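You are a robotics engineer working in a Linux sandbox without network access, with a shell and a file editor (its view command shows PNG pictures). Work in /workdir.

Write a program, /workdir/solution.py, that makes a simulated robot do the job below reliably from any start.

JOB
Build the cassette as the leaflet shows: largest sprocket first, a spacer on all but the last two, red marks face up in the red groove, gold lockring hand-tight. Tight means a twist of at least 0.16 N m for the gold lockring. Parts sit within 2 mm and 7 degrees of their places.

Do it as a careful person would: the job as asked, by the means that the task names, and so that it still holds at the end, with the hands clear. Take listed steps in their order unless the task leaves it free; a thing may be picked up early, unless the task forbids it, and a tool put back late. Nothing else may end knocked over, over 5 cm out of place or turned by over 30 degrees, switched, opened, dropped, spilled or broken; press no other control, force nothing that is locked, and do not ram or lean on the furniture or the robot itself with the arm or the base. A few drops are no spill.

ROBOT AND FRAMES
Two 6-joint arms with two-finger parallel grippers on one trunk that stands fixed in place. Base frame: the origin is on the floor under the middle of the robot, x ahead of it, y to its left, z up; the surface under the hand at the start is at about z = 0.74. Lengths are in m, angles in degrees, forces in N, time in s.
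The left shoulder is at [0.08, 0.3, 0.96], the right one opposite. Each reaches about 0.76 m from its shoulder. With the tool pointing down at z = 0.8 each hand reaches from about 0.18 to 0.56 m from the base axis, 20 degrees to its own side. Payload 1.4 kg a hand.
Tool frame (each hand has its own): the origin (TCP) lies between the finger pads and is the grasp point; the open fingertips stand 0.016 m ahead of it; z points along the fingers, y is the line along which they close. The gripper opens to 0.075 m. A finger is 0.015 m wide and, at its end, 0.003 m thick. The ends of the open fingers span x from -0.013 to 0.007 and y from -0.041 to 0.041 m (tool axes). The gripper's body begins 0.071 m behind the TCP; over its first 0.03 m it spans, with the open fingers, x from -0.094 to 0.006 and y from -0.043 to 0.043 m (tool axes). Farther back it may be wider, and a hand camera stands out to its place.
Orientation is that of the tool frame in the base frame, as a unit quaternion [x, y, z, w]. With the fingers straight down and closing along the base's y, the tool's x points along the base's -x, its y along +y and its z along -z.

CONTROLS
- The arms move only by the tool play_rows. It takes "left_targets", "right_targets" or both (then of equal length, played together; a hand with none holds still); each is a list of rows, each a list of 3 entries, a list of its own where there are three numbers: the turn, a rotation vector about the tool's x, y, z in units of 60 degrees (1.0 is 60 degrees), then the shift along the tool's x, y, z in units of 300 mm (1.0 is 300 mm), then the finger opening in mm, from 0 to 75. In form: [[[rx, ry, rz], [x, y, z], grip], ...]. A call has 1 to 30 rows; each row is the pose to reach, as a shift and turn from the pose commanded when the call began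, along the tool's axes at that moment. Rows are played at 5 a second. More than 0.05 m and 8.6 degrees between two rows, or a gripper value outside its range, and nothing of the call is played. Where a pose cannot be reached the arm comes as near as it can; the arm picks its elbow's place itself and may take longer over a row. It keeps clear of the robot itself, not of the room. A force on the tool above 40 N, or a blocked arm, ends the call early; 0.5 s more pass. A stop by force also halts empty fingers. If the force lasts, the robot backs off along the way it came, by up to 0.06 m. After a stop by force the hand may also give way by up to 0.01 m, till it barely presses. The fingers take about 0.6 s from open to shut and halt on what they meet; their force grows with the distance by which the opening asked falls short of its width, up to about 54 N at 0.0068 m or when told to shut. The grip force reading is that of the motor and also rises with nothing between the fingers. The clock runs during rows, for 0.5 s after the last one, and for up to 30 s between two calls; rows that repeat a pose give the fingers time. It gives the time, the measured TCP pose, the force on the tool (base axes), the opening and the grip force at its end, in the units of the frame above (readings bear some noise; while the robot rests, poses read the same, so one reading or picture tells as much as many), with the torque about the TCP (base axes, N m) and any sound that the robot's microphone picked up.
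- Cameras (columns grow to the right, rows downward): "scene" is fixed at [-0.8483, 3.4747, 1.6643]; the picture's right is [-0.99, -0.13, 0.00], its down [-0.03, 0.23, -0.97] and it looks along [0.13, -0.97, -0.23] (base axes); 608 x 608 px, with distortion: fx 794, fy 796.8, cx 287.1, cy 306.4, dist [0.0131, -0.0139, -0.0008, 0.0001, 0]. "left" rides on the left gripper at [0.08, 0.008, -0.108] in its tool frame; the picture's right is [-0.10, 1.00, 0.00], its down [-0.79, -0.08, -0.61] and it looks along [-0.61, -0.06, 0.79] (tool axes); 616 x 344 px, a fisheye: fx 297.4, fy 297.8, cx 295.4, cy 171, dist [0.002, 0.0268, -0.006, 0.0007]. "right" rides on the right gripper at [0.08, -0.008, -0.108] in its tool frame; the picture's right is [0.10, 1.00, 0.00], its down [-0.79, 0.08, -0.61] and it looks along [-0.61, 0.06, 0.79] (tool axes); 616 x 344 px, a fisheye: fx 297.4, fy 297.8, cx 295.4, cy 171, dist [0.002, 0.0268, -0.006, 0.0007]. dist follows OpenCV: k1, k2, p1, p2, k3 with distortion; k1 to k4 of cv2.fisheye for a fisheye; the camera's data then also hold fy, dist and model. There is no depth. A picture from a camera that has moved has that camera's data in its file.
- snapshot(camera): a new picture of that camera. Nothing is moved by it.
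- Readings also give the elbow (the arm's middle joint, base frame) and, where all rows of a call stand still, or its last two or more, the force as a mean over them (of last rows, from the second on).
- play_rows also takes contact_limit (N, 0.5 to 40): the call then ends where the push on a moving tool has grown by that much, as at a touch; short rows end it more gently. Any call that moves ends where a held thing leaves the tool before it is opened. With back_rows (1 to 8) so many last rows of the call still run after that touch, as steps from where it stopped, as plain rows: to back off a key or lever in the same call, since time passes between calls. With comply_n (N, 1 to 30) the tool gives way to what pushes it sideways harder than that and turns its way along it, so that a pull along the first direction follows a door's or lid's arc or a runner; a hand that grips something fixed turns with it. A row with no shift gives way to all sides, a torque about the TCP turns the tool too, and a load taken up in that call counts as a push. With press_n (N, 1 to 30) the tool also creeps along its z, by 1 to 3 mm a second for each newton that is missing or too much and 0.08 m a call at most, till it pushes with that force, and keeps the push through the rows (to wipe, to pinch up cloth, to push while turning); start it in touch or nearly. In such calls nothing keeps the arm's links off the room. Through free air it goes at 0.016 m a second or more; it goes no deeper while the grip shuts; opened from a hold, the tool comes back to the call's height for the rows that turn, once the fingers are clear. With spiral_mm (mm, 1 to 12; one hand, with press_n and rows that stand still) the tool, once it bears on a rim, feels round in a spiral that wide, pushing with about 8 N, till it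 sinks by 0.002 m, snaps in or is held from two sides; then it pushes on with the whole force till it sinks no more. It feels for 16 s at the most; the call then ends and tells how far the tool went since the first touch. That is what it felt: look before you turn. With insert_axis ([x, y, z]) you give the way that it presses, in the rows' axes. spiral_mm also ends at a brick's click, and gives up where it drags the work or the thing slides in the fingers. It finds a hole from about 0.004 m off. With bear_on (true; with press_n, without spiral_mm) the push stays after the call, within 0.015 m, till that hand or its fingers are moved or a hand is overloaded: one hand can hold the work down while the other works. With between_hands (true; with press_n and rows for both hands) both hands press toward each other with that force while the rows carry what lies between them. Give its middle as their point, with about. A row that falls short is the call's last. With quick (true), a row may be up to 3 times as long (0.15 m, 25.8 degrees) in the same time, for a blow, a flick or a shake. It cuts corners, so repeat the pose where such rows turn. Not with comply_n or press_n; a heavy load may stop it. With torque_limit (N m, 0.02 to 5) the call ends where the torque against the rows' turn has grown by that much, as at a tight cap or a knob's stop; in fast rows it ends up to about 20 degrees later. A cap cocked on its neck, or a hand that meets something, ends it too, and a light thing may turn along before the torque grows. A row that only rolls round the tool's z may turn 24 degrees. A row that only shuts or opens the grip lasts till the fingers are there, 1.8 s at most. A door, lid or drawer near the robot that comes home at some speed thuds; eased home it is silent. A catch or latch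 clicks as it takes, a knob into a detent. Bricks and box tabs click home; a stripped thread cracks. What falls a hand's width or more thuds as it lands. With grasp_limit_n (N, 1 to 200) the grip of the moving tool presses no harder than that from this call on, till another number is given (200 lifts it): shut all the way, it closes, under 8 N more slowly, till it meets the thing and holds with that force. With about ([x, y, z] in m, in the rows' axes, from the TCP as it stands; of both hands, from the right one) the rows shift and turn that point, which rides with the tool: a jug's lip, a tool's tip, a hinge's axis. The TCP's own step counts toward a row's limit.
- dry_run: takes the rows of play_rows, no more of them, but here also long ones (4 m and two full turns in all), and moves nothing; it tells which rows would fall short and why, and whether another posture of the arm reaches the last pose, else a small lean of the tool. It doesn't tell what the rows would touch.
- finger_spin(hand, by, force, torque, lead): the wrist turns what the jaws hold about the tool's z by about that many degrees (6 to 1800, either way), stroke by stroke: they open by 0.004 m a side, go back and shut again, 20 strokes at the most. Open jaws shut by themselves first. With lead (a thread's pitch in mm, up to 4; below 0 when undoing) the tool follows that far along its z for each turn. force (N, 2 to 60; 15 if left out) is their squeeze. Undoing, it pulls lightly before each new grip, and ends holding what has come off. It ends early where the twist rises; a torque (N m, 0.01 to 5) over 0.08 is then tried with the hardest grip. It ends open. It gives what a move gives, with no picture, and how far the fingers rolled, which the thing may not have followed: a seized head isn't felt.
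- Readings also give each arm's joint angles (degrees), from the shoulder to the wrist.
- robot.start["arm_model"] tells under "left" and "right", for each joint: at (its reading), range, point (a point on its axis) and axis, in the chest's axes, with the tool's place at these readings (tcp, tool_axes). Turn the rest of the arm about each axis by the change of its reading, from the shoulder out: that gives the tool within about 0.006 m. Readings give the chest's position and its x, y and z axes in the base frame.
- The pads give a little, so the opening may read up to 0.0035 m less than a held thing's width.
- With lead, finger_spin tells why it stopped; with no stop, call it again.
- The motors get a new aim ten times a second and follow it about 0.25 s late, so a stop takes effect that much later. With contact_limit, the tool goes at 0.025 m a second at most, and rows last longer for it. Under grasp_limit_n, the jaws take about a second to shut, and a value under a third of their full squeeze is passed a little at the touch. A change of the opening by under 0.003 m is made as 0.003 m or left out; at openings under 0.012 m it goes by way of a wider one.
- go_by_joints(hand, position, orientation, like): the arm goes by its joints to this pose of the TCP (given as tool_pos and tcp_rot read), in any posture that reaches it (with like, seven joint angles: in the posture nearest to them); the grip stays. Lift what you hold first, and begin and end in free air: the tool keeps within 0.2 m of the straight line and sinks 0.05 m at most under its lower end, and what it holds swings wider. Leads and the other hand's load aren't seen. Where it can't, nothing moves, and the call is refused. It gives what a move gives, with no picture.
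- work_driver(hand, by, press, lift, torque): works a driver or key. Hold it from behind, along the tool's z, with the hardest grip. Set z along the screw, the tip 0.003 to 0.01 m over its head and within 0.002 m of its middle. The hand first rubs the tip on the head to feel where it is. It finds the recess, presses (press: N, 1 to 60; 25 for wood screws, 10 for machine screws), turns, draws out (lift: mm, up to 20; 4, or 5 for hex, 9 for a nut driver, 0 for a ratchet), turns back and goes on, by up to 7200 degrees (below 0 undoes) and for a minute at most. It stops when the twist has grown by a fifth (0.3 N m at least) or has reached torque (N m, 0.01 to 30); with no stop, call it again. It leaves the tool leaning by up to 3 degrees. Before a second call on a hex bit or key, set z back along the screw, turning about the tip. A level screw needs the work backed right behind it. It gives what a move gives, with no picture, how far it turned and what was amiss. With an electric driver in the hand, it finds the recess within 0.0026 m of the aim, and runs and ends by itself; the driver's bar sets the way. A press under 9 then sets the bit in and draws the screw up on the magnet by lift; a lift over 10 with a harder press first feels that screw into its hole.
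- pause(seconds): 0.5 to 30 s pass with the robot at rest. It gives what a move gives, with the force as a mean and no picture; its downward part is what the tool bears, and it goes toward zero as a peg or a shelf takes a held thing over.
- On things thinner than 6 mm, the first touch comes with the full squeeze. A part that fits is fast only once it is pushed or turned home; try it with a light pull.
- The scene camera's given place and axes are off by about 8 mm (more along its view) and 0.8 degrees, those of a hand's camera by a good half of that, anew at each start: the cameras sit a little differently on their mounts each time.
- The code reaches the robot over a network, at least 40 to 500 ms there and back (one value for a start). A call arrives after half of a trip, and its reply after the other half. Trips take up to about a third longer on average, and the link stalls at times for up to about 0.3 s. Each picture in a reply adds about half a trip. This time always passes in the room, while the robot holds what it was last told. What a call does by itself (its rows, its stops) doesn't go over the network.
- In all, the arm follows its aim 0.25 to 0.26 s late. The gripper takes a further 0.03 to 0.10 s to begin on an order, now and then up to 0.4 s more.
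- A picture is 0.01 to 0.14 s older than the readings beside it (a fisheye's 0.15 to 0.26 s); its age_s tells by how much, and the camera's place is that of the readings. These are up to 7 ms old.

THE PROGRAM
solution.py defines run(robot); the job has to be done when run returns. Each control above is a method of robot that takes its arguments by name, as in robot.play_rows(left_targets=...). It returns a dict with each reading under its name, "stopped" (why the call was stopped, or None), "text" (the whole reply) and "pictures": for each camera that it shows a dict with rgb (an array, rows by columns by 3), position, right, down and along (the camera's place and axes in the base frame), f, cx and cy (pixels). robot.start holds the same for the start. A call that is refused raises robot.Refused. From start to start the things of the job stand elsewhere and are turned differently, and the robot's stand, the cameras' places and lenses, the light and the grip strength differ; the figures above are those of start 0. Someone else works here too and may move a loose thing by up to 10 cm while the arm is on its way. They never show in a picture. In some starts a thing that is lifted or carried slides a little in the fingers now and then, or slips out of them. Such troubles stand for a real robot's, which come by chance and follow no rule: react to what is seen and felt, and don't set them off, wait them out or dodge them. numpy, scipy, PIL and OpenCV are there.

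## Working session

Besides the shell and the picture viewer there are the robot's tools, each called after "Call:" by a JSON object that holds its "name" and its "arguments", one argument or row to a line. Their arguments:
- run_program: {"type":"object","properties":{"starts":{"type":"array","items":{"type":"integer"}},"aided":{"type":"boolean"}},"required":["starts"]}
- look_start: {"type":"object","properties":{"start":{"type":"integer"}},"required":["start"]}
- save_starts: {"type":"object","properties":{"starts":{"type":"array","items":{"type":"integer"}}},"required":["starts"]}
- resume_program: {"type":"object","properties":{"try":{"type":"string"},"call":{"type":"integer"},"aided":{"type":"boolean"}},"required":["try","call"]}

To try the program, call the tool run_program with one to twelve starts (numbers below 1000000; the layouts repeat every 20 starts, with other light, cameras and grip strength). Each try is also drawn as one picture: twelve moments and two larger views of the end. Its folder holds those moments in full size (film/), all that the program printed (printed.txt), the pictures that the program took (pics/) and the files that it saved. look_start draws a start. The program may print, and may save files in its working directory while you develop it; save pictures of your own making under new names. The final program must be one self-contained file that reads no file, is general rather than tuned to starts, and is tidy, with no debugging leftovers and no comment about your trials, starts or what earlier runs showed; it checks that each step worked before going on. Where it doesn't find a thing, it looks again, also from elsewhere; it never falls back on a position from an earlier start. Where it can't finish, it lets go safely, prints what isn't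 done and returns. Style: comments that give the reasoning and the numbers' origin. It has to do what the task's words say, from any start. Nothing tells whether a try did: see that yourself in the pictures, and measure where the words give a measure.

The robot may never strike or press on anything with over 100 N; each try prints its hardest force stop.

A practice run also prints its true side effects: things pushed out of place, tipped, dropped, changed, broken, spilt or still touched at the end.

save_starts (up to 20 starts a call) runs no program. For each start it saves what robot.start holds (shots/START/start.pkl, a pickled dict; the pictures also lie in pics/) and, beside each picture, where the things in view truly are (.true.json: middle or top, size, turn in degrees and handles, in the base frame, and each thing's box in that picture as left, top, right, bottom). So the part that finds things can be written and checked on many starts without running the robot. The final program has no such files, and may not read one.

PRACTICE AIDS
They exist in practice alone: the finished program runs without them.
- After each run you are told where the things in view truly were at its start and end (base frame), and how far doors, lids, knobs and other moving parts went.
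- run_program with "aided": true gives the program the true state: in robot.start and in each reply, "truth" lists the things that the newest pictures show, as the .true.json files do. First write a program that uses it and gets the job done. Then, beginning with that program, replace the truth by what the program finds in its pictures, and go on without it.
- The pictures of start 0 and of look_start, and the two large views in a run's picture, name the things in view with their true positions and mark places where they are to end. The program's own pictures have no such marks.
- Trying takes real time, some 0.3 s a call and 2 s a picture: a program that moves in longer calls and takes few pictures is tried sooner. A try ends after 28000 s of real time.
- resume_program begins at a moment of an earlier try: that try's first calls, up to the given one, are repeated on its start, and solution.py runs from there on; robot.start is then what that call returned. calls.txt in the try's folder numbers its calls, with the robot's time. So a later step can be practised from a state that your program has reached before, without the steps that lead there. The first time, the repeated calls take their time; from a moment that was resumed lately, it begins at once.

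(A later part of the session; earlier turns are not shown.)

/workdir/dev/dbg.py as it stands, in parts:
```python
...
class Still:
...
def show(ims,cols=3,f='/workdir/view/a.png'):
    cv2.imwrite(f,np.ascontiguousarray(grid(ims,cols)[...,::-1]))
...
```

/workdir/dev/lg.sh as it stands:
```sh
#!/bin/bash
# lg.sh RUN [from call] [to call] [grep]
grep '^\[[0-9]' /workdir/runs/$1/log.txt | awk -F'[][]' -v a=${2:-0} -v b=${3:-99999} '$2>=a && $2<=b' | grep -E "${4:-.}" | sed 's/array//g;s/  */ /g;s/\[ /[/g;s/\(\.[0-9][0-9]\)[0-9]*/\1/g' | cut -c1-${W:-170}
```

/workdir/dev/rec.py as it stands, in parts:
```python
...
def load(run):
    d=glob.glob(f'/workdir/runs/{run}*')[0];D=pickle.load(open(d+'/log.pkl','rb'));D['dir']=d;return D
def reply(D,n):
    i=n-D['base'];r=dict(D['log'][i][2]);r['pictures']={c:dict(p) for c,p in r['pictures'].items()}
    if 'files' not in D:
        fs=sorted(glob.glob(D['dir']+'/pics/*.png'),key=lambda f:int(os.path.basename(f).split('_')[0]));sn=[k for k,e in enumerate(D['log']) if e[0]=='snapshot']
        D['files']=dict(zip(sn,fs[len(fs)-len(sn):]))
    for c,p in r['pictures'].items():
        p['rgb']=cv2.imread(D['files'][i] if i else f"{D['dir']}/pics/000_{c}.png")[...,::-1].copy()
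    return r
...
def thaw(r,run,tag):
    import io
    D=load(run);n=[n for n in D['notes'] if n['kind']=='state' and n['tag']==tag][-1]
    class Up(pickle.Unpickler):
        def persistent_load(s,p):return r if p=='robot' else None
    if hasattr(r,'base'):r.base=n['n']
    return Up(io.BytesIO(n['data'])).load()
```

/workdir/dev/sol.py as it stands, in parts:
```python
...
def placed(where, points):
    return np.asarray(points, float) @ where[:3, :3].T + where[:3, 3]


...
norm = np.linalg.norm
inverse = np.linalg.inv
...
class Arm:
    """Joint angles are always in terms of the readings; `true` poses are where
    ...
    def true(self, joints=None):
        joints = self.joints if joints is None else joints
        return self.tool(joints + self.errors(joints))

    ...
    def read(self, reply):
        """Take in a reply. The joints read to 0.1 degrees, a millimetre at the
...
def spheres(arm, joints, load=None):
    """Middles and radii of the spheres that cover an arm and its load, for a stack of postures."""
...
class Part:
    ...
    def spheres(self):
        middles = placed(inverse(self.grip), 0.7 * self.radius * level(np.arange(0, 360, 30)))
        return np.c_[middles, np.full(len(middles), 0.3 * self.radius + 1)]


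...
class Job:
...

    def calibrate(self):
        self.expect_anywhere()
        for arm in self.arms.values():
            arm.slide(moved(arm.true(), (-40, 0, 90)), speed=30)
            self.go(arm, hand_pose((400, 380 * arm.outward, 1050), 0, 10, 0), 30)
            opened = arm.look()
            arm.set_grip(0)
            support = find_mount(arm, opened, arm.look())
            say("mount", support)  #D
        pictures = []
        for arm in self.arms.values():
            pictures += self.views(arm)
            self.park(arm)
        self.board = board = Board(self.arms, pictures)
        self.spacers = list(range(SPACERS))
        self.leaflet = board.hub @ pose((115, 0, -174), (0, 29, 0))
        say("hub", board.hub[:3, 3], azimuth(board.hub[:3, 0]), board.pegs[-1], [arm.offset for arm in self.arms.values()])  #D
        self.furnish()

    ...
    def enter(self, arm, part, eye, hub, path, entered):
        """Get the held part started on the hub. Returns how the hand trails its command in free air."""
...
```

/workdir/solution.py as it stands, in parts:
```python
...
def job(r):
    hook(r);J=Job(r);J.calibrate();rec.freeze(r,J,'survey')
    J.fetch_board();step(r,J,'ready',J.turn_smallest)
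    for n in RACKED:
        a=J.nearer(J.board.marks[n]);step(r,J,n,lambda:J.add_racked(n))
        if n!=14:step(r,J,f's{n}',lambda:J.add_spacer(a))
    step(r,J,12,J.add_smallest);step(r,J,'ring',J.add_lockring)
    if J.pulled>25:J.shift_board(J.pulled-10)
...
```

```bash
cd /workdir
dev/lg.sh 025_start45 70 100; echo; dev/lg.sh 025_start54 70 125; echo; dev/lg.sh 025_start52 398 412; echo;  dev/lg.sh 025_start50 395 450; cat dev/see.py dev/fits.py
```

```text
[73] smallest [([-18.41, 1.05, 0. ])] [1.8 -4.42 0.79 -0.1 -0.04 -3.39] 1.0
[73] phase -0.13
[73] STATE ready
[73] route 2 103 98 [20.72 316.38]
[75] mark [2.64 2.42 0. ]
[79] at pick [-0.21 -0.04 -1.51 0.03 0.26 -0.11] 0.0
[80] gripped 1.6 57.6 [-0.38 -0.23 -1.52 0.03 0.29 -0.14]
[81] lifted 1.6 [-1.9 0.5 -0.6] 23.53
[83] watch [23.05 47.54 56.25 32.07 61.76 98.55] 6 2 171
[85] see_hub [0.64 1.05 -0.49 -0.06 -0.48 -0.25] 0.84 0.94 -1.5
[85] yaw 0.74
[85] route 3 330 265 [9.25 19.52]
[91] held [5.28 -1.88 5.13 -0.23 1.24 -0.69] 0.28 kin [5.6 -1.59 0.61 -0.12 1.17 -0.63] [-0.2 0.6 1.2]
[91] TROUBLE 32 the 32-tooth sprocket isn't seen in the fingers
[91] STATE t32
[91] Traceback (most recent call last):

[70] turned 52.0 51.8 [4.94 4.77 -0.26 0.05 0.17 -178.12]
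[74] smallest [([-18.04, -2.56, 0. ])] [2.49 -4.12 1.37 -0.12 -0.01 8.14] 0.97
[74] phase 0.05
[74] STATE ready
[74] route 2 112 108 [20.12 254.2 ]
[76] mark [0.19 5.08 0. ]
[80] at pick [0.49 0.35 -1.34 0.25 0.1 0.1 ] 0.0
[81] gripped 1.4 52.4 [0.19 0.65 -0.84 0.26 0.08 -0.46]
[82] STOPPED stopped in row 15 (left hand): the held thing left the tool; the commanded pose is now the measured one time: 182.8
[82] TROUBLE 32 the left hand was stopped: stopped in row 15 (left hand): the held thing left the tool; the commanded pose is now the measured one
[82] STATE t32
[107] WHERE [('thirty-two', [0.53, 0.21, 0.82], -90.0, 89), ('cassette s', [0.34, 0.09, 0.76], -90.0, 0), ('twenty-eig', [0.51, -0.27, 0.81], -90.0, 90), ('cassette s', [
[107] STATE 32
[107] route 3 103 80 [9.88 364.41]
[109] peg [2.76 0.15 1.45 -0.13 -0.04 -0. ] 0.98
[112] at pick [0.16 0.92 -0.07 0.05 0.09 0.28]
[113] gripped 39.4 5.8 [-0. -0.07 0.01 -0.14 0.08 0.2 ]
[114] lifted 39.4 5.7 17.33 [0.3 0.8 -1.5]
[116] firm 38.80 31.3
[117] watch [14.05 51.82 54.78 39.38 49.76 108.06] 17 12 177
[119] see_hub [-1.26 0.7 -0.08 -0.04 0.2 0.33] 0.79 1.0 -2.1
[119] yaw -1.18
[119] route 2 68 51 [16.72 18.32]
[123] held [-0.32 0.93 7.96 -0.23 -2.95 -0.01] 0.44 kin [-1.35 1.86 -2.54 -0.11 -2.87 0.01] [0.3 0. 0.4]
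[123] TROUBLE s32 the spacer isn't seen in the fingers
[123] STATE ts32
[123] Traceback (most recent call last):

[402] SEATED 14-tooth sprocket [-0.42 0.94 -0.09 0.08 0.76 0.76] 0.85 [('fourteen-too', [0.0, 0.0, -6.0], 90.0, 0)]
[402] STATE 14
[404] smallest [([-18.38, -1.92, 0. ])] [2.01 -2.13 1.52 -0.27 0.1 6.05] 1.0
[404] phase 0.08
[406] at pick [0.18 -0.55 0.93 -0.27 -0.33 0.04]
[407] gripped 47.9 59.6 [0.36 -0.34 0.84 -0.27 -0.35 0.18]
[408] STOPPED stopped in row 13 (left hand): the held thing left the tool; the commanded pose is now the measured one time: 1033.2
[408] TROUBLE 12 the left hand was stopped: stopped in row 13 (left hand): the held thing left the tool; the commanded pose is now the measured one
[408] STATE t12

[395] mark [-1.92 -0.22 0. ]
[397] at pick [1.41 -0.14 0. -0.15 0.04 0.07] 0.0
[398] gripped 0.9 58.7 [2.04 -0.23 -0.16 -0.1 -0.13 0.03]
[399] lifted 0.9 [-0.1 0.1 -0.8] 22.41
[401] watch [16.24 42.96 59.89 41.64 68.93 86.79] 3 2 158
[401] route 2 128 117 [24.8 133.68]
[403] see_hub [1.18 -2.57 -0.57 0.23 -0.02 0.01] 0.86 1.0 -1.8
[403] route 3 256 236 [16.05 45.61]
[404] STOPPED stopped in row 25 (left hand): the held thing left the tool; the commanded pose is now the measured one time: 870.7
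[404] TROUBLE 14 the left hand was stopped on its way: stopped in row 25 (left hand): the held thing left the tool; the commanded pose is now the measured one
[404] STATE t14
[417] route 2 90 80 [30.09 373.8 ]
[429] WHERE [('thirty-two', [0.50, -0.03, 0.88], 91.0, 0), ('twenty-eig', [0.50, -0.03, 0.89], 91.0, 0), ('cassette s', [0.50, -0.03, 0.89], -99.0, 0), ('twenty-fou', [0.
[429] STATE 14
[431] smallest [([-18.56, -0.51, 0. ])] [2.98 -2.04 0.9 -0.15 -0.05 1.23] 0.97
[431] phase -0.33
[437] at pick [-0.59 -0.56 0.07 0.03 -0.01 0. ]
[438] gripped 48.09 58.4 [-0.88 -0.35 -0.45 0.05 0. -0.01]
[439] lifted 48.09 58.4 17.74 [0.4 -0.1 -1.8]
[441] firm 48.09 59.0
[442] watch [13.37 48.86 54.91 55.67 53.46 100.04] 16 12 173
[444] see_hub [-0.89 -0.18 -0.37 0.89 0.8 0.01] 0.62 1.0 -0.7
[444] route 3 92 69 [17.56 20.42]
[448] held [-1.82 -1.79 4.63 -0.55 -0.76 -9.13] 0.75 kin [-1.63 0.32 -2.52 -0.81 -0.86 -8.97] [-0.2 1.1 0. ]
[449] NEWKEY left hand out of reach, approached as far as the arm can row 24 (row 24: the arm would meet the other arm; short by 0.00 m and 2.0 degrees)
[449] TROUBLE 12 the left hand was stopped: out of reach
[449] STATE t12
[449] Traceback (most recent call last):
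"""see.py run tag[,tag] [cols] [first:last] : contact sheet of noted pictures"""
import sys;sys.path.insert(0,'/workdir/dev')
from dbg import *;import rec
D=rec.load(sys.argv[1]);tags=sys.argv[2].split(',');ims=[]
N=[n for n in D['notes'] if n['kind']=='look' and (n['tag'] in tags or tags==['all'])]
if len(sys.argv)>4:N=eval('N['+sys.argv[4]+']')
for n in N:
    im=rec.reply(D,n['n'])['pictures'][n['h']]['rgb'];cv2.putText(im,f"{n['n']} {n['h']} {n['tag']}",(5,15),0,.5,(255,255,0),1);ims.append(im)
show(ims,int(sys.argv[3]) if len(sys.argv)>3 else 3)
"""fits.py run calls(py expr) [half] [cols] : overlays of noted fits"""
import sys;sys.path.insert(0,'/workdir/dev')
from dbg import *;import rec
ims=[];A=sys.argv[1:];half=int(A.pop(0));cols=int(A.pop(0));sc=max(2,round(230/half))
while A:
    D=rec.load(A.pop(0));F={n['pic']:n for n in D['notes'] if n['kind']=='fit'}
    for n in eval(A.pop(0)):
        p=noted(D,n)
        if n in F:W=F[n]['where'];im=over(p,F[n]['outline'],W,sc)
        else:W=p.tool@pose((0,0,20));im=over(p,np.zeros((0,10)),W,sc)
        im=crop(p,im,W[:3,3],half,sc).copy();cv2.putText(im,str(n),(5,15),0,.6,(255,255,0),1);ims.append(im)
show(ims,cols)
```

```bash
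cd /workdir; python dev/see.py 025_start45 all 2 -4: ; python - <<'EOF'
import sys;sys.path.insert(0,'/workdir/dev')
import rec,numpy as np
for run,a,b in(('025_start45',78,92),('025_start54',79,84),('025_start52',405,410),('025_start50',398,406),('024_start41',275,284)):
    D=rec.load(run);print(run)
    for n in range(a,b):
        if n>=len(D['log']):break
        nm,kw,r=D['log'][n]
        t=[(x['name'][:10],x.get('centre'),x.get('yaw'),x.get('tilt')) for x in r.get('truth',[]) if x['name'].startswith({'025_start45':'thirty','025_start54':'thirty','025_start52':'twelve','025_start50':'fourt','024_start41':'eight'}[run])]
        print(n,nm,len(kw.get('left_targets',[])),r.get('time'),r.get('left_tool_pos'),r.get('left_opening'),r.get('left_finger_force'),r.get('left_contact_force'),t)
EOF
```

```text
025_start45
78 play_rows 10 184.2 [0.538, 0.2666, 0.8858] 0.0242 0.0 [0.6, 0.4, 0.4] [('thirty-two', [0.536, 0.265, 0.823], -90.0, 90)]
79 play_rows 10 186.9 [0.5375, 0.2671, 0.8861] 0.0242 0.1 [1.6, -0.4, 0.0] [('thirty-two', [0.536, 0.265, 0.823], -90.0, 90)]
80 play_rows 6 189.1 [0.5373, 0.2669, 0.8861] 0.0016 57.6 [-0.1, 0.9, 0.1] [('thirty-two', [0.537, 0.265, 0.822], -90.0, 89)]
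81 play_rows 17 193.2 [0.539, 0.2669, 0.9096] 0.0016 57.9 [-1.9, 0.5, -0.6] [('thirty-two', [0.539, 0.266, 0.845], -90.0, 89)]
82 play_rows 8 195.6 [0.538, 0.2672, 0.9253] 0.0016 57.9 [1.8, 0.1, -1.4] [('thirty-two', [0.54, 0.265, 0.861], -90.0, 91)]
83 snapshot 0 None None None None None [('thirty-two', [0.54, 0.265, 0.861], -90.0, 91)]
84 play_rows 0 200.7 [0.5379, 0.2673, 0.9254] 0.0016 58.1 [1.4, -0.2, -0.7] [('thirty-two', [0.54, 0.265, 0.861], -90.0, 91)]
85 snapshot 0 None None None None None [('thirty-two', [0.54, 0.265, 0.861], -90.0, 91)]
86 play_rows 30 210.8 [0.7017, 0.3108, 1.0345] 0.0016 57.6 [6.0, -0.9, -0.7] [('thirty-two', [0.718, 0.318, 0.983], -149.0, 91)]
87 play_rows 30 217.5 [0.4318, 0.1914, 0.9884] 0.0016 57.9 [-0.8, 0.1, 0.7] [('thirty-two', [0.44, 0.245, 0.992], 164.0, 7)]
88 play_rows 11 220.4 [0.4415, 0.0204, 0.9431] 0.0016 58.2 [-0.7, 0.3, 0.5] [('thirty-two', [0.471, 0.066, 0.941], 141.0, 0)]
89 snapshot 0 None None None None None [('thirty-two', [0.471, 0.066, 0.941], 141.0, 0)]
90 play_rows 8 223.1 [0.4417, 0.0171, 0.924] 0.0016 58.0 [-0.2, 0.6, 1.2] [('thirty-two', [0.471, 0.062, 0.921], 140.0, 1)]
91 snapshot 0 None None None None None [('thirty-two', [0.471, 0.062, 0.921], 140.0, 1)]
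025_start54
79 play_rows 10 174.0 [0.5358, 0.2201, 0.8852] 0.0241 0.0 [0.6, 1.2, -0.6] [('thirty-two', [0.536, 0.215, 0.823], -90.0, 90)]
80 play_rows 12 177.0 [0.5381, 0.2204, 0.8891] 0.0241 0.1 [1.6, -0.6, 0.4] [('thirty-two', [0.536, 0.215, 0.823], -90.0, 90)]
81 play_rows 6 178.9 [0.5378, 0.2207, 0.8896] 0.0014 52.4 [0.8, -0.2, 0.4] [('thirty-two', [0.536, 0.215, 0.823], -90.0, 90)]
82 play_rows 17 182.8 [0.5388, 0.2197, 0.9122] 0.0 37.7 [2.0, 0.3, 1.0] [('thirty-two', [0.537, 0.218, 0.822], -90.0, 89)]
83 go_by_joints 0 183.6 [0.5387, 0.2198, 0.912] 0.0 37.7 [0.3, 0.0, -0.7] [('thirty-two', [0.537, 0.218, 0.822], -90.0, 89)]
025_start52
405 play_rows 6 1025.2 [0.3504, 0.0097, 0.7987] 0.07 0.2 [0.0, 0.9, 0.3] [('twelve-too', [0.358, 0.012, 0.764], 95.0, 0)]
406 play_rows 8 1027.8 [0.3517, 0.0076, 0.7814] 0.07 0.0 [-0.7, 0.7, 0.0] [('twelve-too', [0.358, 0.012, 0.764], 95.0, 0)]
407 play_rows 6 1030.1 [0.3519, 0.0078, 0.7813] 0.0479 59.6 [-0.8, 0.5, 1.5] [('twelve-too', [0.358, 0.012, 0.765], 87.0, 0)]
408 play_rows 14 1033.2 [0.3508, 0.0104, 0.8001] 0.0 31.0 [-0.1, -0.2, -1.5] [('twelve-too', [0.355, 0.013, 0.764], 86.0, 0)]
409 go_by_joints 0 1034.3 [0.3504, 0.0104, 0.7996] 0.0 38.6 [0.3, 0.0, 0.5] [('twelve-too', [0.355, 0.013, 0.764], 86.0, 0)]
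025_start50
398 play_rows 6 853.0 [0.3374, 0.2095, 0.8247] 0.0009 58.7 [0.1, -0.2, 0.7] [('fourteen-t', [0.341, 0.213, 0.787], -91.0, 90)]
399 play_rows 18 857.2 [0.3386, 0.2086, 0.8472] 0.0009 58.8 [-0.1, 0.1, -0.8] [('fourteen-t', [0.342, 0.213, 0.809], -90.0, 90)]
400 play_rows 8 859.4 [0.3355, 0.2098, 0.8668] 0.0009 59.3 [0.6, 0.4, -0.8] [('fourteen-t', [0.339, 0.214, 0.828], -91.0, 90)]
401 snapshot 0 None None None None None [('fourteen-t', [0.339, 0.214, 0.828], -91.0, 90)]
402 play_rows 0 864.9 [0.3357, 0.2098, 0.867] 0.0009 58.6 [1.4, 0.6, -0.7] [('fourteen-t', [0.339, 0.214, 0.828], -91.0, 90)]
403 snapshot 0 None None None None None [('fourteen-t', [0.339, 0.214, 0.828], -91.0, 90)]
404 play_rows 30 870.7 [0.4757, 0.2034, 0.847] 0.0 45.5 [2.3, -0.5, -0.5] [('fourteen-t', [0.501, 0.212, 0.765], -136.0, 24)]
405 go_by_joints 0 871.4 [0.4758, 0.2038, 0.8468] 0.0 45.7 [-0.7, -0.2, -0.6] [('fourteen-t', [0.501, 0.212, 0.765], -136.0, 24)]
024_start41
275 play_rows 10 693.6 [0.3993, 0.2638, 0.8385] 0.024 0.1 [-0.4, -0.3, 0.6] [('eighteen-t', [0.401, 0.264, 0.795], -90.0, 90)]
276 play_rows 10 696.6 [0.4001, 0.2646, 0.835] 0.024 0.0 [0.1, -0.3, 0.9] [('eighteen-t', [0.401, 0.264, 0.795], -90.0, 90)]
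277 play_rows 6 698.9 [0.4007, 0.2652, 0.8341] 0.0012 51.2 [-0.1, -0.4, -0.1] [('eighteen-t', [0.401, 0.264, 0.795], -90.0, 91)]
278 play_rows 18 703.5 [0.4018, 0.2647, 0.8553] 0.0012 51.0 [-0.1, 0.6, -0.9] [('eighteen-t', [0.401, 0.264, 0.815], -90.0, 90)]
279 play_rows 8 706.0 [0.3992, 0.2641, 0.8775] 0.0012 50.6 [0.8, -0.2, -2.0] [('eighteen-t', [0.399, 0.264, 0.838], -90.0, 90)]
280 play_rows 0 711.6 [0.3994, 0.2641, 0.8778] 0.0012 51.0 [0.4, -0.7, -1.7] [('eighteen-t', [0.399, 0.264, 0.838], -90.0, 90)]
281 snapshot 0 None None None None None [('eighteen-t', [0.399, 0.264, 0.838], -90.0, 90)]
282 play_rows 0 716.8 [0.3996, 0.2641, 0.878] 0.0012 51.0 [-0.2, -0.1, 0.0] [('eighteen-t', [0.399, 0.264, 0.838], -90.0, 90)]
283 snapshot 0 None None None None None [('eighteen-t', [0.399, 0.264, 0.838], -90.0, 90)]
```

View /workdir/view/a.png

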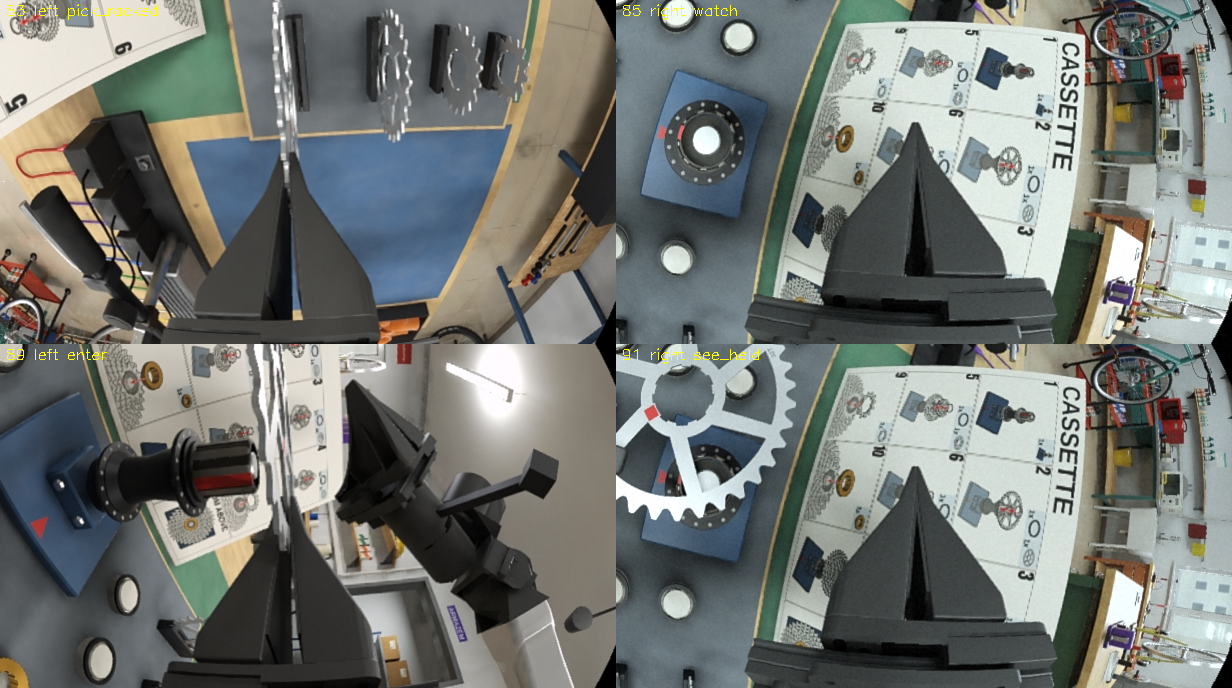

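View /workdir/runs/025_start45/film.png

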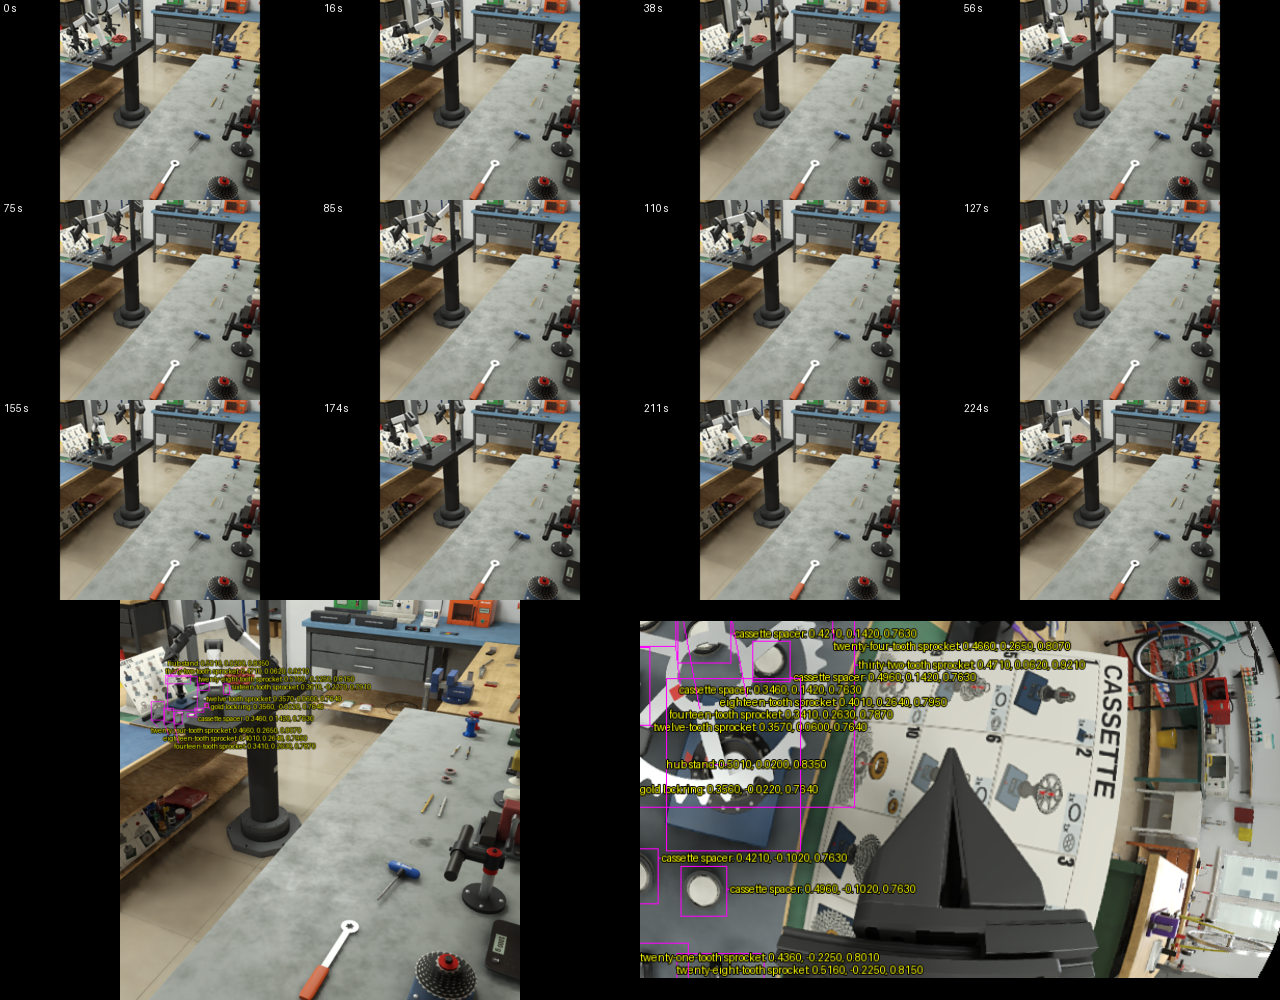

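```bash
cd /workdir; cat dev/dbg.py; ls runs/025_start45 runs/025_start45/film; sed -n 84,92p runs/025_start45/calls.txt | cut -c1-200
```

```text
import sys,pickle,numpy as np,cv2
sys.path.insert(0,'/workdir/dev')
import sol
from sol import *
np.set_printoptions(suppress=True,linewidth=220,precision=2)
class Still:
    def __init__(s,start):s.start=start
def grid(ims,cols):
    h=max(i.shape[0] for i in ims);w=max(i.shape[1] for i in ims)
    M=np.zeros(((len(ims)+cols-1)//cols*h,cols*w,3),np.uint8)
    for k,i in enumerate(ims):M[k//cols*h:k//cols*h+i.shape[0],k%cols*w:k%cols*w+i.shape[1]]=i
    return M
def show(ims,cols=3,f='/workdir/view/a.png'):
    cv2.imwrite(f,np.ascontiguousarray(grid(ims,cols)[...,::-1]))
def u8(a):return np.ascontiguousarray(np.clip(a,0,255).astype(np.uint8))
def ring(im,uv,col,r=6):cv2.circle(im,tuple(int(round(v)) for v in uv),r,col,1)
def load8(s):
    D=pickle.load(open(f'/workdir/runs/008_start{s}/log.pkl','rb'));R=Still(D['start']);A={h:Arm(R,h) for h in('left','right')};P=[]
    for e in D['log']:
        A[e['h']].read(e['read']);p=Picture(A[e['h']],e['pic']);p.tag=e['tag'];p.cmd=e['q'][A[e['h']].real];P.append(p)
    return A,P
LAY=dict(A=(601,20),B=(501,20),C=(551,-30),D=(501,-30))
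def lay(s):
    s%=20
    return 'A' if s in(0,4) else 'B' if s in(1,5,8) else 'C' if s in(2,6,9,11) else 'D'
RACK={32:(35,245,822),24:(-35,245,806),18:(-100,244,795),14:(-160,243,787),28:(15,-245,814),21:(-65,-245,800),16:(-140,-247,791)}
def over(p,outl,where,scale=3,col=(0,255,0),im=None):
    if im is None:im=cv2.resize(u8(255*(p.rgb/255)**.7),None,fx=scale,fy=scale,interpolation=cv2.INTER_CUBIC)
    for q in p.project(placed(where,outl[:,:3])):
        x,y=np.round((q+.5)*scale-.5).astype(int)
        if 0<=x<im.shape[1]-1 and 0<=y<im.shape[0]-1:im[y:y+2,x:x+2]=col
    return im
def crop(p,im,point,half,scale=3):
    u=np.round(p.project(np.array(point,float))*scale).astype(int);h=half*scale
    im=cv2.copyMakeBorder(im,h,h,h,h,cv2.BORDER_CONSTANT);u=np.clip(u,0,[616*scale,344*scale])
    return im[u[1]:u[1]+2*h,u[0]:u[0]+2*h]
def noted(D,n):
    import rec
    N=[x for x in D['notes'] if x['kind']=='look' and x['n']==n][0];d=rec.reply(D,n)['pictures'][N['h']];p=Picture.__new__(Picture)
    p.rgb=d['rgb'].astype(np.float32);p.centre=np.array([d['cx'],d['cy']]);p.bend=np.r_[np.array(d['dist'])[::-1],1];p.focal=N['focal'];p.camera=N['camera'];p.tool=N['tool'];p.note=N;return p
def rect(p,where,half,sc,g=.8):
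    t=np.arange(-half,half,1/sc);X,Y=np.meshgrid(t,-t);return u8(255*(np.clip(p.sample(p.project(placed(where,np.stack([X,Y,0*X],-1)))),0,255)/255)**g)
runs/025_start45:
calls.txt
film
film.png
log.pkl
log.txt
pics
printed.txt
solution.py

runs/025_start45/film:
00_0s.png
01_16s.png
02_38s.png
03_56s.png
04_75s.png
05_85s.png
06_110s.png
07_127s.png
08_155s.png
09_174s.png
10_211s.png
11_224s.png
84 200.7 s play_rows
85 200.9 s snapshot
86 210.8 s play_rows
87 217.5 s play_rows
88 220.4 s play_rows
89 220.7 s snapshot
90 223.1 s play_rows
91 223.3 s snapshot
```

```bash
cd /workdir; python - <<'EOF'
import sys;sys.path.insert(0,'/workdir/dev')
from dbg import *;import rec
ims=[]
for run in('025_start45','025_start50'):
    D=rec.load(run);N=[n for n in D['notes'] if n['kind']=='look' and n['tag'] in('calibrate','views')]
    for k in(0,8,18):
        n=N[k];im=rec.reply(D,n['n'])['pictures'][n['h']]['rgb'];cv2.putText(im,f"{n['n']} {n['h']}",(5,15),0,.5,(255,255,0),1);ims.append(im)
show([ims[i] for i in(0,3,1,4,2,5)],2)
EOF
```

```text
(no output)
```

View /workdir/view/a.png

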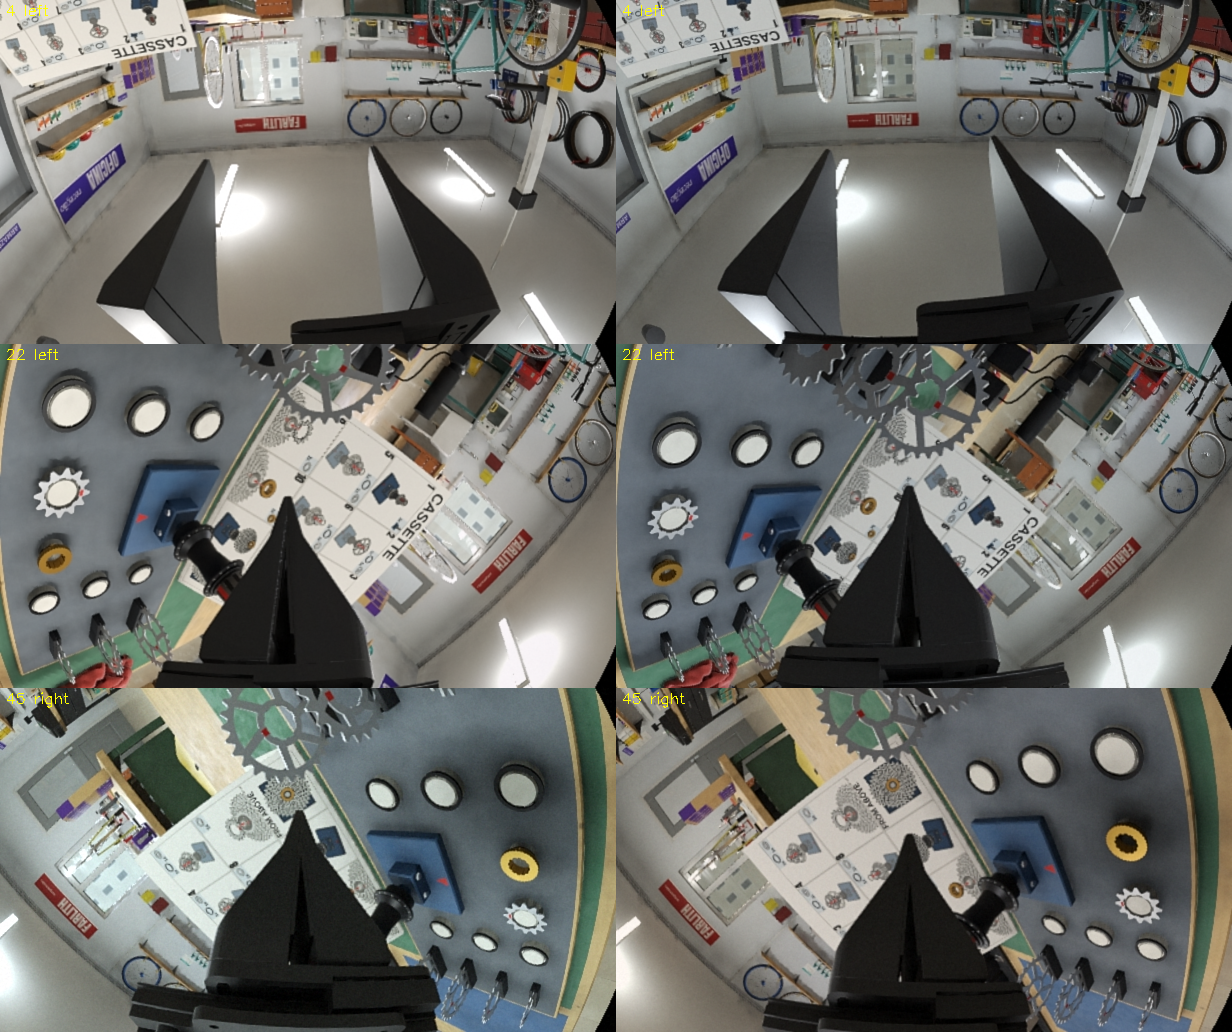

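```bash
cd /workdir; cat > dev/held.py <<'EOF'
"""held.py run... : truth centre of the carried part in the (read) tool frame, per call"""
import sys;sys.path.insert(0,'/workdir/dev')
from dbg import *;import rec
for run in sys.argv[1:]:
    D=rec.load(run);print(run);R=Still(rec.reply(D,0));J=rec.thaw(R,run,'survey');last={}
    for n,(nm,kw,r) in enumerate(D['log']):
        if nm!='play_rows':continue
        for h,a in J.arms.items():
            if h+'_targets' not in kw:continue
            a.read(r);T=a.true()
            if a.squeeze<25 or a.opening<.5:
                if last.get(h):
                    L=last.pop(h);P=np.array([x[2] for x in L]);d=norm(np.diff(P,axis=0),axis=1) if len(P)>1 else [0]
                    if max(d)>3.5 and 'board' not in L[0][1]:k=int(np.argmax(d));print('  ',h,L[0][1],L[k][0],P[k].round(1),'->',L[k+1][0],P[k+1].round(1),'end',P[-1].round(1))
                continue
            c=[(norm(1000*np.array(t['centre'])-T[:3,3]),t['name'][:12],placed(inverse(T),1000*np.array(t['centre']))) for t in r.get('truth',[]) if 'centre' in t and any(w in t['name'] for w in(('sprock',) if a.opening<10 else('spacer','twelve','lockr')))]
            c=[x for x in c if x[0]<80 and abs(x[2][1])<8]
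            if c:c=min(c,key=lambda x:x[0]);last.setdefault(h,[]).append((n,c[1],c[2]))
    for h,L in last.items():print('  open',h,L[0][1],[(x[0],x[2].round().tolist()) for x in L[-9:]])
EOF
python dev/held.py 025_start45 025_start46 025_start47 025_start50 025_start52 025_start55 025_start56 2>&1 | cut -c1-330
```

```text
025_start45
   left twelve-tooth 66 [-5.1 -1.  11.2] -> 68 [-1.1 -2.3  9.8] end [-0.2  0.5 10. ]
  open left thirty-two-t [(80, [5.0, 4.0, 62.0]), (81, [4.0, 4.0, 62.0]), (82, [5.0, 2.0, 62.0]), (86, [47.0, -2.0, 30.0]), (87, [41.0, -0.0, 32.0]), (88, [42.0, -1.0, 34.0]), (90, [41.0, -2.0, 33.0])]
025_start46
   left twelve-tooth 104 [-8.7 -7.8 15.4] -> 106 [-10.1   7.9  16. ] end [-10.1   7.9  16. ]
   right twenty-eight 169 [ 0.7  7.9 58.7] -> 173 [ 2.   2.5 66.3] end [ 7.1  2.4 67.1]
   left twenty-four- 233 [-4.9 -7.  56.7] -> 234 [-6.7 -2.  57.3] end [-6.1 -2.7 58.4]
  open left cassette spa [(257, [3.0, -0.0, 19.0]), (258, [3.0, -0.0, 19.0]), (262, [4.0, -0.0, 21.0]), (264, [4.0, -2.0, 20.0])]
025_start47
   left twelve-tooth 65 [-8.  -7.4 14.1] -> 68 [ 2.   6.7 14.5] end [ 2.   6.7 14.5]
   right twenty-eight 132 [-2.1  4.6 58.5] -> 136 [ 2.5 -4.  63.2] end [ 6.6 -1.7 65.5]
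   right twenty-one-t 230 [-1.8  3.  44. ] -> 234 [ 0.4 -6.2 48.6] end [ 7.4 -0.8 52.1]
   left cassette spa 313 [ 0.4  2.1 20.1] -> 317 [ 1.2 -2.7 20.9] end [ 1.7 -1.7 20.8]
   right sixteen-toot 336 [ 3.   4.  38.7] -> 340 [ 2.4 -3.7 42. ] end [ 8.6 -0.4 44.4]
   left fourteen-too 395 [-3.6 -6.5 44.2] -> 396 [-0.4 -2.4 45.4] end [-1.9 -2.  45.2]
   right gold lockrin 451 [54.3 -6.5 57.3] -> 460 [ 2.4 -4.7 23. ] end [ 1.8  1.3 23.3]
   right gold lockrin 476 [ 4.4 -4.  22.3] -> 477 [ 2.7  1.2 23.8] end [ 2.7  1.2 23.8]
   right gold lockrin 485 [ 4.9 -5.7 23.3] -> 486 [ 4.1  1.1 24.1] end [ 4.1  1.1 24.1]
   right gold lockrin 494 [ 4.6 -6.  22.9] -> 495 [ 4.1  1.  24.4] end [ 4.1  1.  24.4]
   right gold lockrin 507 [ 2.9 -4.9 22.2] -> 508 [ 2.1  1.2 22.4] end [ 2.1  1.2 22.4]
   right gold lockrin 518 [ 4.5 -5.2 23.5] -> 519 [ 4.1  0.6 24.6] end [ 4.1  0.6 24.6]
   right gold lockrin 528 [ 4.7 -5.6 24.5] -> 529 [ 3.6  1.3 25.3] end [ 3.6  1.3 25.3]
   right gold lockrin 537 [ 3.  -6.  23.1] -> 538 [ 2.9  1.4 23.5] end [ 2.9  1.4 23.5]
   right gold lockrin 546 [ 4.1 -5.7 22.1] -> 547 [ 3.5  0.9 23.8] end [ 3.5  0.9 23.8]
   right gold lockrin 555 [ 4.3 -5.5 23. ] -> 556 [ 3.5  0.8 24.2] end [ 3.5  0.8 24.2]
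   right gold lockrin 564 [ 5.5 -6.1 22.5] -> 565 [ 4.4  0.8 23.3] end [ 4.4  0.8 23.3]
   right gold lockrin 573 [ 5.  -5.6 24.7] -> 574 [ 4.2  0.9 25.8] end [ 4.2  0.9 25.8]
   right gold lockrin 583 [ 4.5 -4.2 24.5] -> 584 [ 4.   1.5 24.1] end [ 4.   1.5 24.1]
   right gold lockrin 592 [ 5.3 -4.5 21.2] -> 593 [ 4.6  0.8 23.6] end [ 4.6  0.8 23.6]
025_start50
   left twelve-tooth 68 [-8.7  5.8 12.3] -> 70 [ 6.   4.2 12. ] end [ 3.5 -5.4 11.7]
   left thirty-two-t 83 [-8.6  2.1 64.4] -> 87 [ 8.9  8.  67.8] end [11.2 -3.4 64. ]
   left twenty-four- 186 [-7.6  2.7 57. ] -> 190 [ 6.9  4.6 59.1] end [ 9.8 -4.  58.2]
   right twenty-one-t 238 [-6.8  5.2 45.4] -> 239 [-8.7  1.  46.5] end [-8.6  1.2 46.9]
   left eighteen-too 295 [-5.6  2.2 38.7] -> 299 [ 6.   7.9 39.8] end [10.2 -4.  39.3]
   right cassette spa 378 [ 1.8  1.5 18. ] -> 382 [ 2.5  6.2 17.5] end [ 3.1  6.8 17. ]
  open left twelve-tooth [(438, [8.0, 7.0, 14.0]), (439, [8.0, 7.0, 14.0]), (440, [8.0, 7.0, 14.0]), (441, [7.0, 7.0, 14.0]), (445, [31.0, 7.0, 41.0]), (449, [8.0, 7.0, 14.0])]
025_start52
   left twelve-tooth 65 [ 0.9 -2.8  7.5] -> 67 [-5.8 -3.5  6.8] end [-7.3  1.   7.4]
   left thirty-two-t 81 [13.6 -1.  59. ] -> 86 [-4.5 -0.9 59.4] end [-6.6  0.1 59.1]
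   right twenty-eight 130 [-5.7 -8.  55.7] -> 135 [11.1  0.3 57. ] end [10.5 -3.  57.2]
   left twenty-four- 183 [10.  -0.6 47.4] -> 188 [-6.6  2.6 48. ] end [-8.7  0.3 46.5]
   right twenty-one-t 235 [10.3 -6.1 43.7] -> 236 [11.7 -2.8 41.3] end [11.5 -3.  41.6]
   left eighteen-too 280 [ 8.9 -0.6 34.8] -> 285 [-8.2  0.9 35.8] end [-9.4  1.1 34.3]
   right sixteen-toot 332 [-1.7 -8.  34.7] -> 337 [ 9.7 -2.7 33.8] end [10.1 -2.6 33.5]
   left fourteen-too 380 [ 6.8 -0.7 35.2] -> 385 [-9.2 -0.  36. ] end [-10.3   0.5  33.2]
   right gold lockrin 442 [ 9.7 -6.  10. ] -> 446 [11.8 -0.4  7.6] end [12.2  2.8  6.1]
025_start55
   left twelve-tooth 65 [-4.9  4.7 11.3] -> 67 [ 1.3  1.5 11.3] end [-0.1 -5.2 11. ]
   left thirty-two-t 83 [-2.3  3.5 67.1] -> 87 [ 7.1  2.5 65.8] end [ 4.5 -0.4 65.2]
   right twenty-eight 137 [ 7.2  1.6 57.6] -> 141 [-1.   5.8 55.9] end [-0.9 -1.2 57.5]
   left twenty-four- 190 [-1.1  5.5 47.6] -> 194 [ 5.7  4.2 43.9] end [ 6.8  0.3 47.8]
   right twenty-one-t 238 [ 8.3 -0.2 44.3] -> 242 [ 1.   4.1 41.3] end [-0.7 -1.7 42.9]
   left eighteen-too 293 [ 3.1  7.  36. ] -> 294 [ 2.  -0.7 37.2] end [ 4.1 -0.6 38.1]
  open right sixteen-toot [(378, [0.0, -1.0, 35.0]), (380, [2.0, -3.0, 36.0]), (382, [0.0, -1.0, 35.0]), (383, [1.0, -1.0, 35.0]), (385, [1.0, -2.0, 36.0]), (387, [0.0, -1.0, 35.0]), (388, [1.0, -1.0, 35.0]), (390, [1.0, -2.0, 36.0]), (392, [-0.0, -0.0, 35.0])]
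025_start56
   left twelve-tooth 66 [-0.3 -7.7 11.3] -> 68 [-9.9 -0.  11. ] end [-9.8  6.4 10.6]
   left thirty-two-t 93 [14.6 -5.5 64.1] -> 98 [-8.8 -3.7 65.1] end [-8.7 -1.2 66.2]
   right twenty-eight 142 [-7.8 -2.7 55.8] -> 147 [ 9.  -5.7 59.5] end [12.2 -2.6 60.6]
   left twenty-four- 192 [14.5 -5.6 49.4] -> 197 [-9.7 -0.9 50.6] end [-9.4 -0.7 49.9]
   right twenty-one-t 239 [-6.5 -3.8 40.4] -> 244 [12.6 -1.7 45.5] end [12.6 -2.3 46.1]
   left eighteen-too 285 [12.4 -5.4 38.6] -> 290 [-11.   -0.7  37.5] end [-11.3  -1.1  38.5]
   right sixteen-toot 332 [-4.2 -4.  36.5] -> 337 [10.3 -1.6 41. ] end [12.8 -2.2 40.8]
   left fourteen-too 379 [ 9.1 -6.  38.4] -> 384 [-11.5  -1.2  41.3] end [-10.2  -0.7  41.4]
   left twelve-tooth 407 [ 1.8 -5.9 16.8] -> 411 [24.8 -6.9 44.3] end [24.8 -6.9 44.3]
   right gold lockrin 445 [16.3 -2.8  5.9] -> 448 [ 2.9 -6.4 19.3] end [ 2.9 -6.4 19.3]
   right gold lockrin 462 [15.5 -3.   5.5] -> 465 [ 3.2 -6.7 19.2] end [ 3.2 -6.7 19.2]
   right gold lockrin 471 [16.5 -2.1  7.2] -> 474 [ 4.2 -6.9 18.8] end [ 4.2 -6.9 18.8]
   right gold lockrin 480 [15.9 -2.3  7.3] -> 483 [ 4.4 -6.9 19.6] end [ 4.4 -6.9 19.6]
   right gold lockrin 489 [18.6 -2.6  8.3] -> 492 [ 6.7 -7.2 20.2] end [ 6.7 -7.2 20.2]
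   right gold lockrin 500 [16.3 -2.2  6.3] -> 503 [ 4.4 -7.2 18.3] end [ 4.4 -7.2 18.3]
   right gold lockrin 509 [16.2 -2.4  7.4] -> 512 [ 5.1 -7.1 19.9] end [ 5.1 -7.1 19.9]
   right gold lockrin 520 [16.7 -2.1  7.3] -> 523 [ 5.1 -7.  18.5] end [ 5.1 -7.  18.5]
   right gold lockrin 565 [15.3 -2.1  5.5] -> 568 [ 5.6 -6.  17.5] end [ 5.6 -6.  17.5]
   right gold lockrin 574 [17.5 -1.8  7.7] -> 577 [ 4.8 -6.5 19.9] end [ 4.8 -6.5 19.9]
   right gold lockrin 583 [16. -2.  8.] -> 586 [ 4.5 -6.5 20.2] end [ 4.5 -6.5 20.2]
   right gold lockrin 594 [18.  -2.4  7.9] -> 597 [ 5.5 -7.1 19.7] end [ 5.5 -7.1 19.7]
   right gold lockrin 607 [18.1 -2.4  8.2] -> 610 [ 6.1 -7.7 20.8] end [ 6.1 -7.7 20.8]
```

```bash
cd /workdir; cat > dev/near.py <<'EOF'
"""near.py run... : nearest sphere pairs between the arms (read frame) where a call was cut short, and the least otherwise"""
import sys;sys.path.insert(0,'/workdir/dev')
from dbg import *;import rec
NM=['b1','b2','b3','b4','mot','wri','st1','st2','cam']+[f'f{i}' for i in range(5)]*2+['L%d'%i for i in range(7)]+['outer']
for run in sys.argv[1:]:
    D=rec.load(run);R=Still(rec.reply(D,0));A={h:Arm(R,h) for h in('left','right')};ok={}
    for n,(nm,kw,r) in enumerate(D['log']):
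        if nm!='play_rows':continue
        for a in A.values():a.read(r);a.grip=a.opening
        (m1,r1),(m2,r2)=[spheres(a,a.joints) for a in A.values()];G=norm(m1[:,None]-m2,axis=2)-r1[:,None]-r2
        o=np.argsort(G.ravel())[:5];P=[(NM[k//len(r2)],NM[k%len(r2)],round(G.ravel()[k])) for k in o]
        cut=[v for k,v in r.items() if 'out of reach' in k]
        if cut:print(run,n,[k for k in kw if 'targets' in k],cut[0][-75:],P)
        else:ok[n]=P
    print('   ok',[(n,ok[n][0]) for n in sorted(ok,key=lambda n:ok[n][0][2])[:5]])
EOF
python dev/near.py 025_start48 025_start53 025_start50 024_start43 025_start56 025_start47 025_start52 025_start55; dev/lg.sh 025_start48 105 117;  dev/lg.sh 025_start53 152 163
```

```text
025_start48 116 ['left_targets'] row 21: the arm would meet the other arm; short by 0.004 m and 0.0 degrees) [('outer', 'cam', 3), ('f4', 'b2', 18), ('b4', 'b2', 19), ('f4', 'f2', 28), ('f4', 'f3', 30)]
   ok [(112, ('b4', 'cam', 7)), (114, ('outer', 'cam', 14)), (108, ('outer', 'cam', 97)), (110, ('b4', 'f0', 97)), (100, ('outer', 'cam', 98))]
025_start53 162 ['right_targets'] row 19: the arm would meet the other arm; short by 0.004 m and 3.0 degrees) [('b1', 'b3', 17), ('b1', 'f4', 21), ('f3', 'f4', 24), ('f3', 'b3', 25), ('f2', 'f4', 29)]
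   ok [(158, ('cam', 'b3', 20)), (160, ('b1', 'f4', 20)), (108, ('b3', 'cam', 34)), (110, ('b3', 'cam', 40)), (112, ('f4', 'b2', 48))]
025_start50 449 ['left_targets'] row 24: the arm would meet the other arm; short by 0.003 m and 2.0 degrees) [('outer', 'cam', 9), ('f4', 'b2', 20), ('f4', 'f3', 23), ('b4', 'b2', 23), ('b4', 'f3', 30)]
   ok [(276, ('cam', 'b4', 8)), (382, ('cam', 'b4', 8)), (219, ('outer', 'cam', 9)), (221, ('outer', 'cam', 9)), (222, ('outer', 'cam', 9))]
024_start43 257 ['right_targets'] (row 4: the arm would meet the other arm; short by 0.005 m and 2.0 degrees) [('cam', 'outer', 33), ('f2', 'b3', 39), ('f3', 'b3', 41), ('f2', 'b3', 43), ('f1', 'b3', 43)]
   ok [(120, ('outer', 'cam', 14)), (122, ('outer', 'cam', 14)), (124, ('outer', 'cam', 14)), (235, ('b3', 'cam', 14)), (117, ('b3', 'cam', 17))]
   ok [(221, ('b4', 'cam', 14)), (411, ('b4', 'cam', 15)), (314, ('b4', 'cam', 17)), (124, ('b4', 'cam', 18)), (181, ('f1', 'f4', 20))]
   ok [(219, ('f4', 'b2', 14)), (216, ('f4', 'b2', 15)), (218, ('f4', 'b2', 15)), (451, ('cam', 'b3', 16)), (214, ('f4', 'b2', 21))]
   ok [(112, ('b4', 'cam', 20)), (119, ('f4', 'b2', 20)), (447, ('cam', 'b3', 20)), (116, ('f4', 'b2', 21)), (314, ('b4', 'cam', 21))]
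   ok [(334, ('f4', 'b2', 14)), (331, ('f4', 'b2', 17)), (333, ('f4', 'b2', 17)), (119, ('b4', 'b2', 23)), (121, ('b4', 'b2', 23))]
[105] gripped 39.4 7.5 [2.15 0.47 0.2 0.04 -0.47 0.11]
[106] lifted 39.4 7.7 17.87 [-0.6 0.8 -1.2]
[108] firm 38.6 31.0
[109] watch [20.63 55.09 49.25 43.15 54.32 109.35] 18 15 171
[111] see_hub [0.43 -1.48 -1.72 -0.15 -0.42 -0.26] 0.67 0.88 -1.6
[111] route 3 102 48 [12.34 20.51]
[115] held [-2.43 0.21 9.24 0.31 0.32 -0.04] 0.54 kin [-2.34 0.78 -0.5 0.43 0.38 0. ] [0.1 0.1 0.6]
[116] NEWKEY left hand out of reach, approached as far as the arm can row 21 (row 21: the arm would meet the other arm; short by 0.00 m and 0.0 degrees)
[116] TROUBLE s32 the left hand was stopped: out of reach
[116] STATE ts32
[116] Traceback (most recent call last):
[152] lifted 39.5 7.5 17.61 [0.4 -0.4 -0.3]
[154] firm 38.80 32.5
[155] watch [21.47 50.98 48.6 49.5 59.82 110.48] 16 12 178
[157] see_hub [2.58 4.4 -1.11 0.39 0.24 0.3 ] 0.55 1.0 3.0
[157] route 3 62 48 [7.24 21.93]
[161] held [-0.76 -1.83 7.59 0.7 -1.73 -0.14] 0.69 kin [-1.28 -1.63 -1.64 0.79 -1.88 -0.02] [-1. 0.7 -0.1]
[162] NEWKEY right hand out of reach, approached as far as the arm can row 19 (row 19: the arm would meet the other arm; short by 0.00 m and 3.0 degrees)
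[162] TROUBLE s28 the right hand was stopped: out of reach
[162] STATE ts28
[162] Traceback (most recent call last):
```

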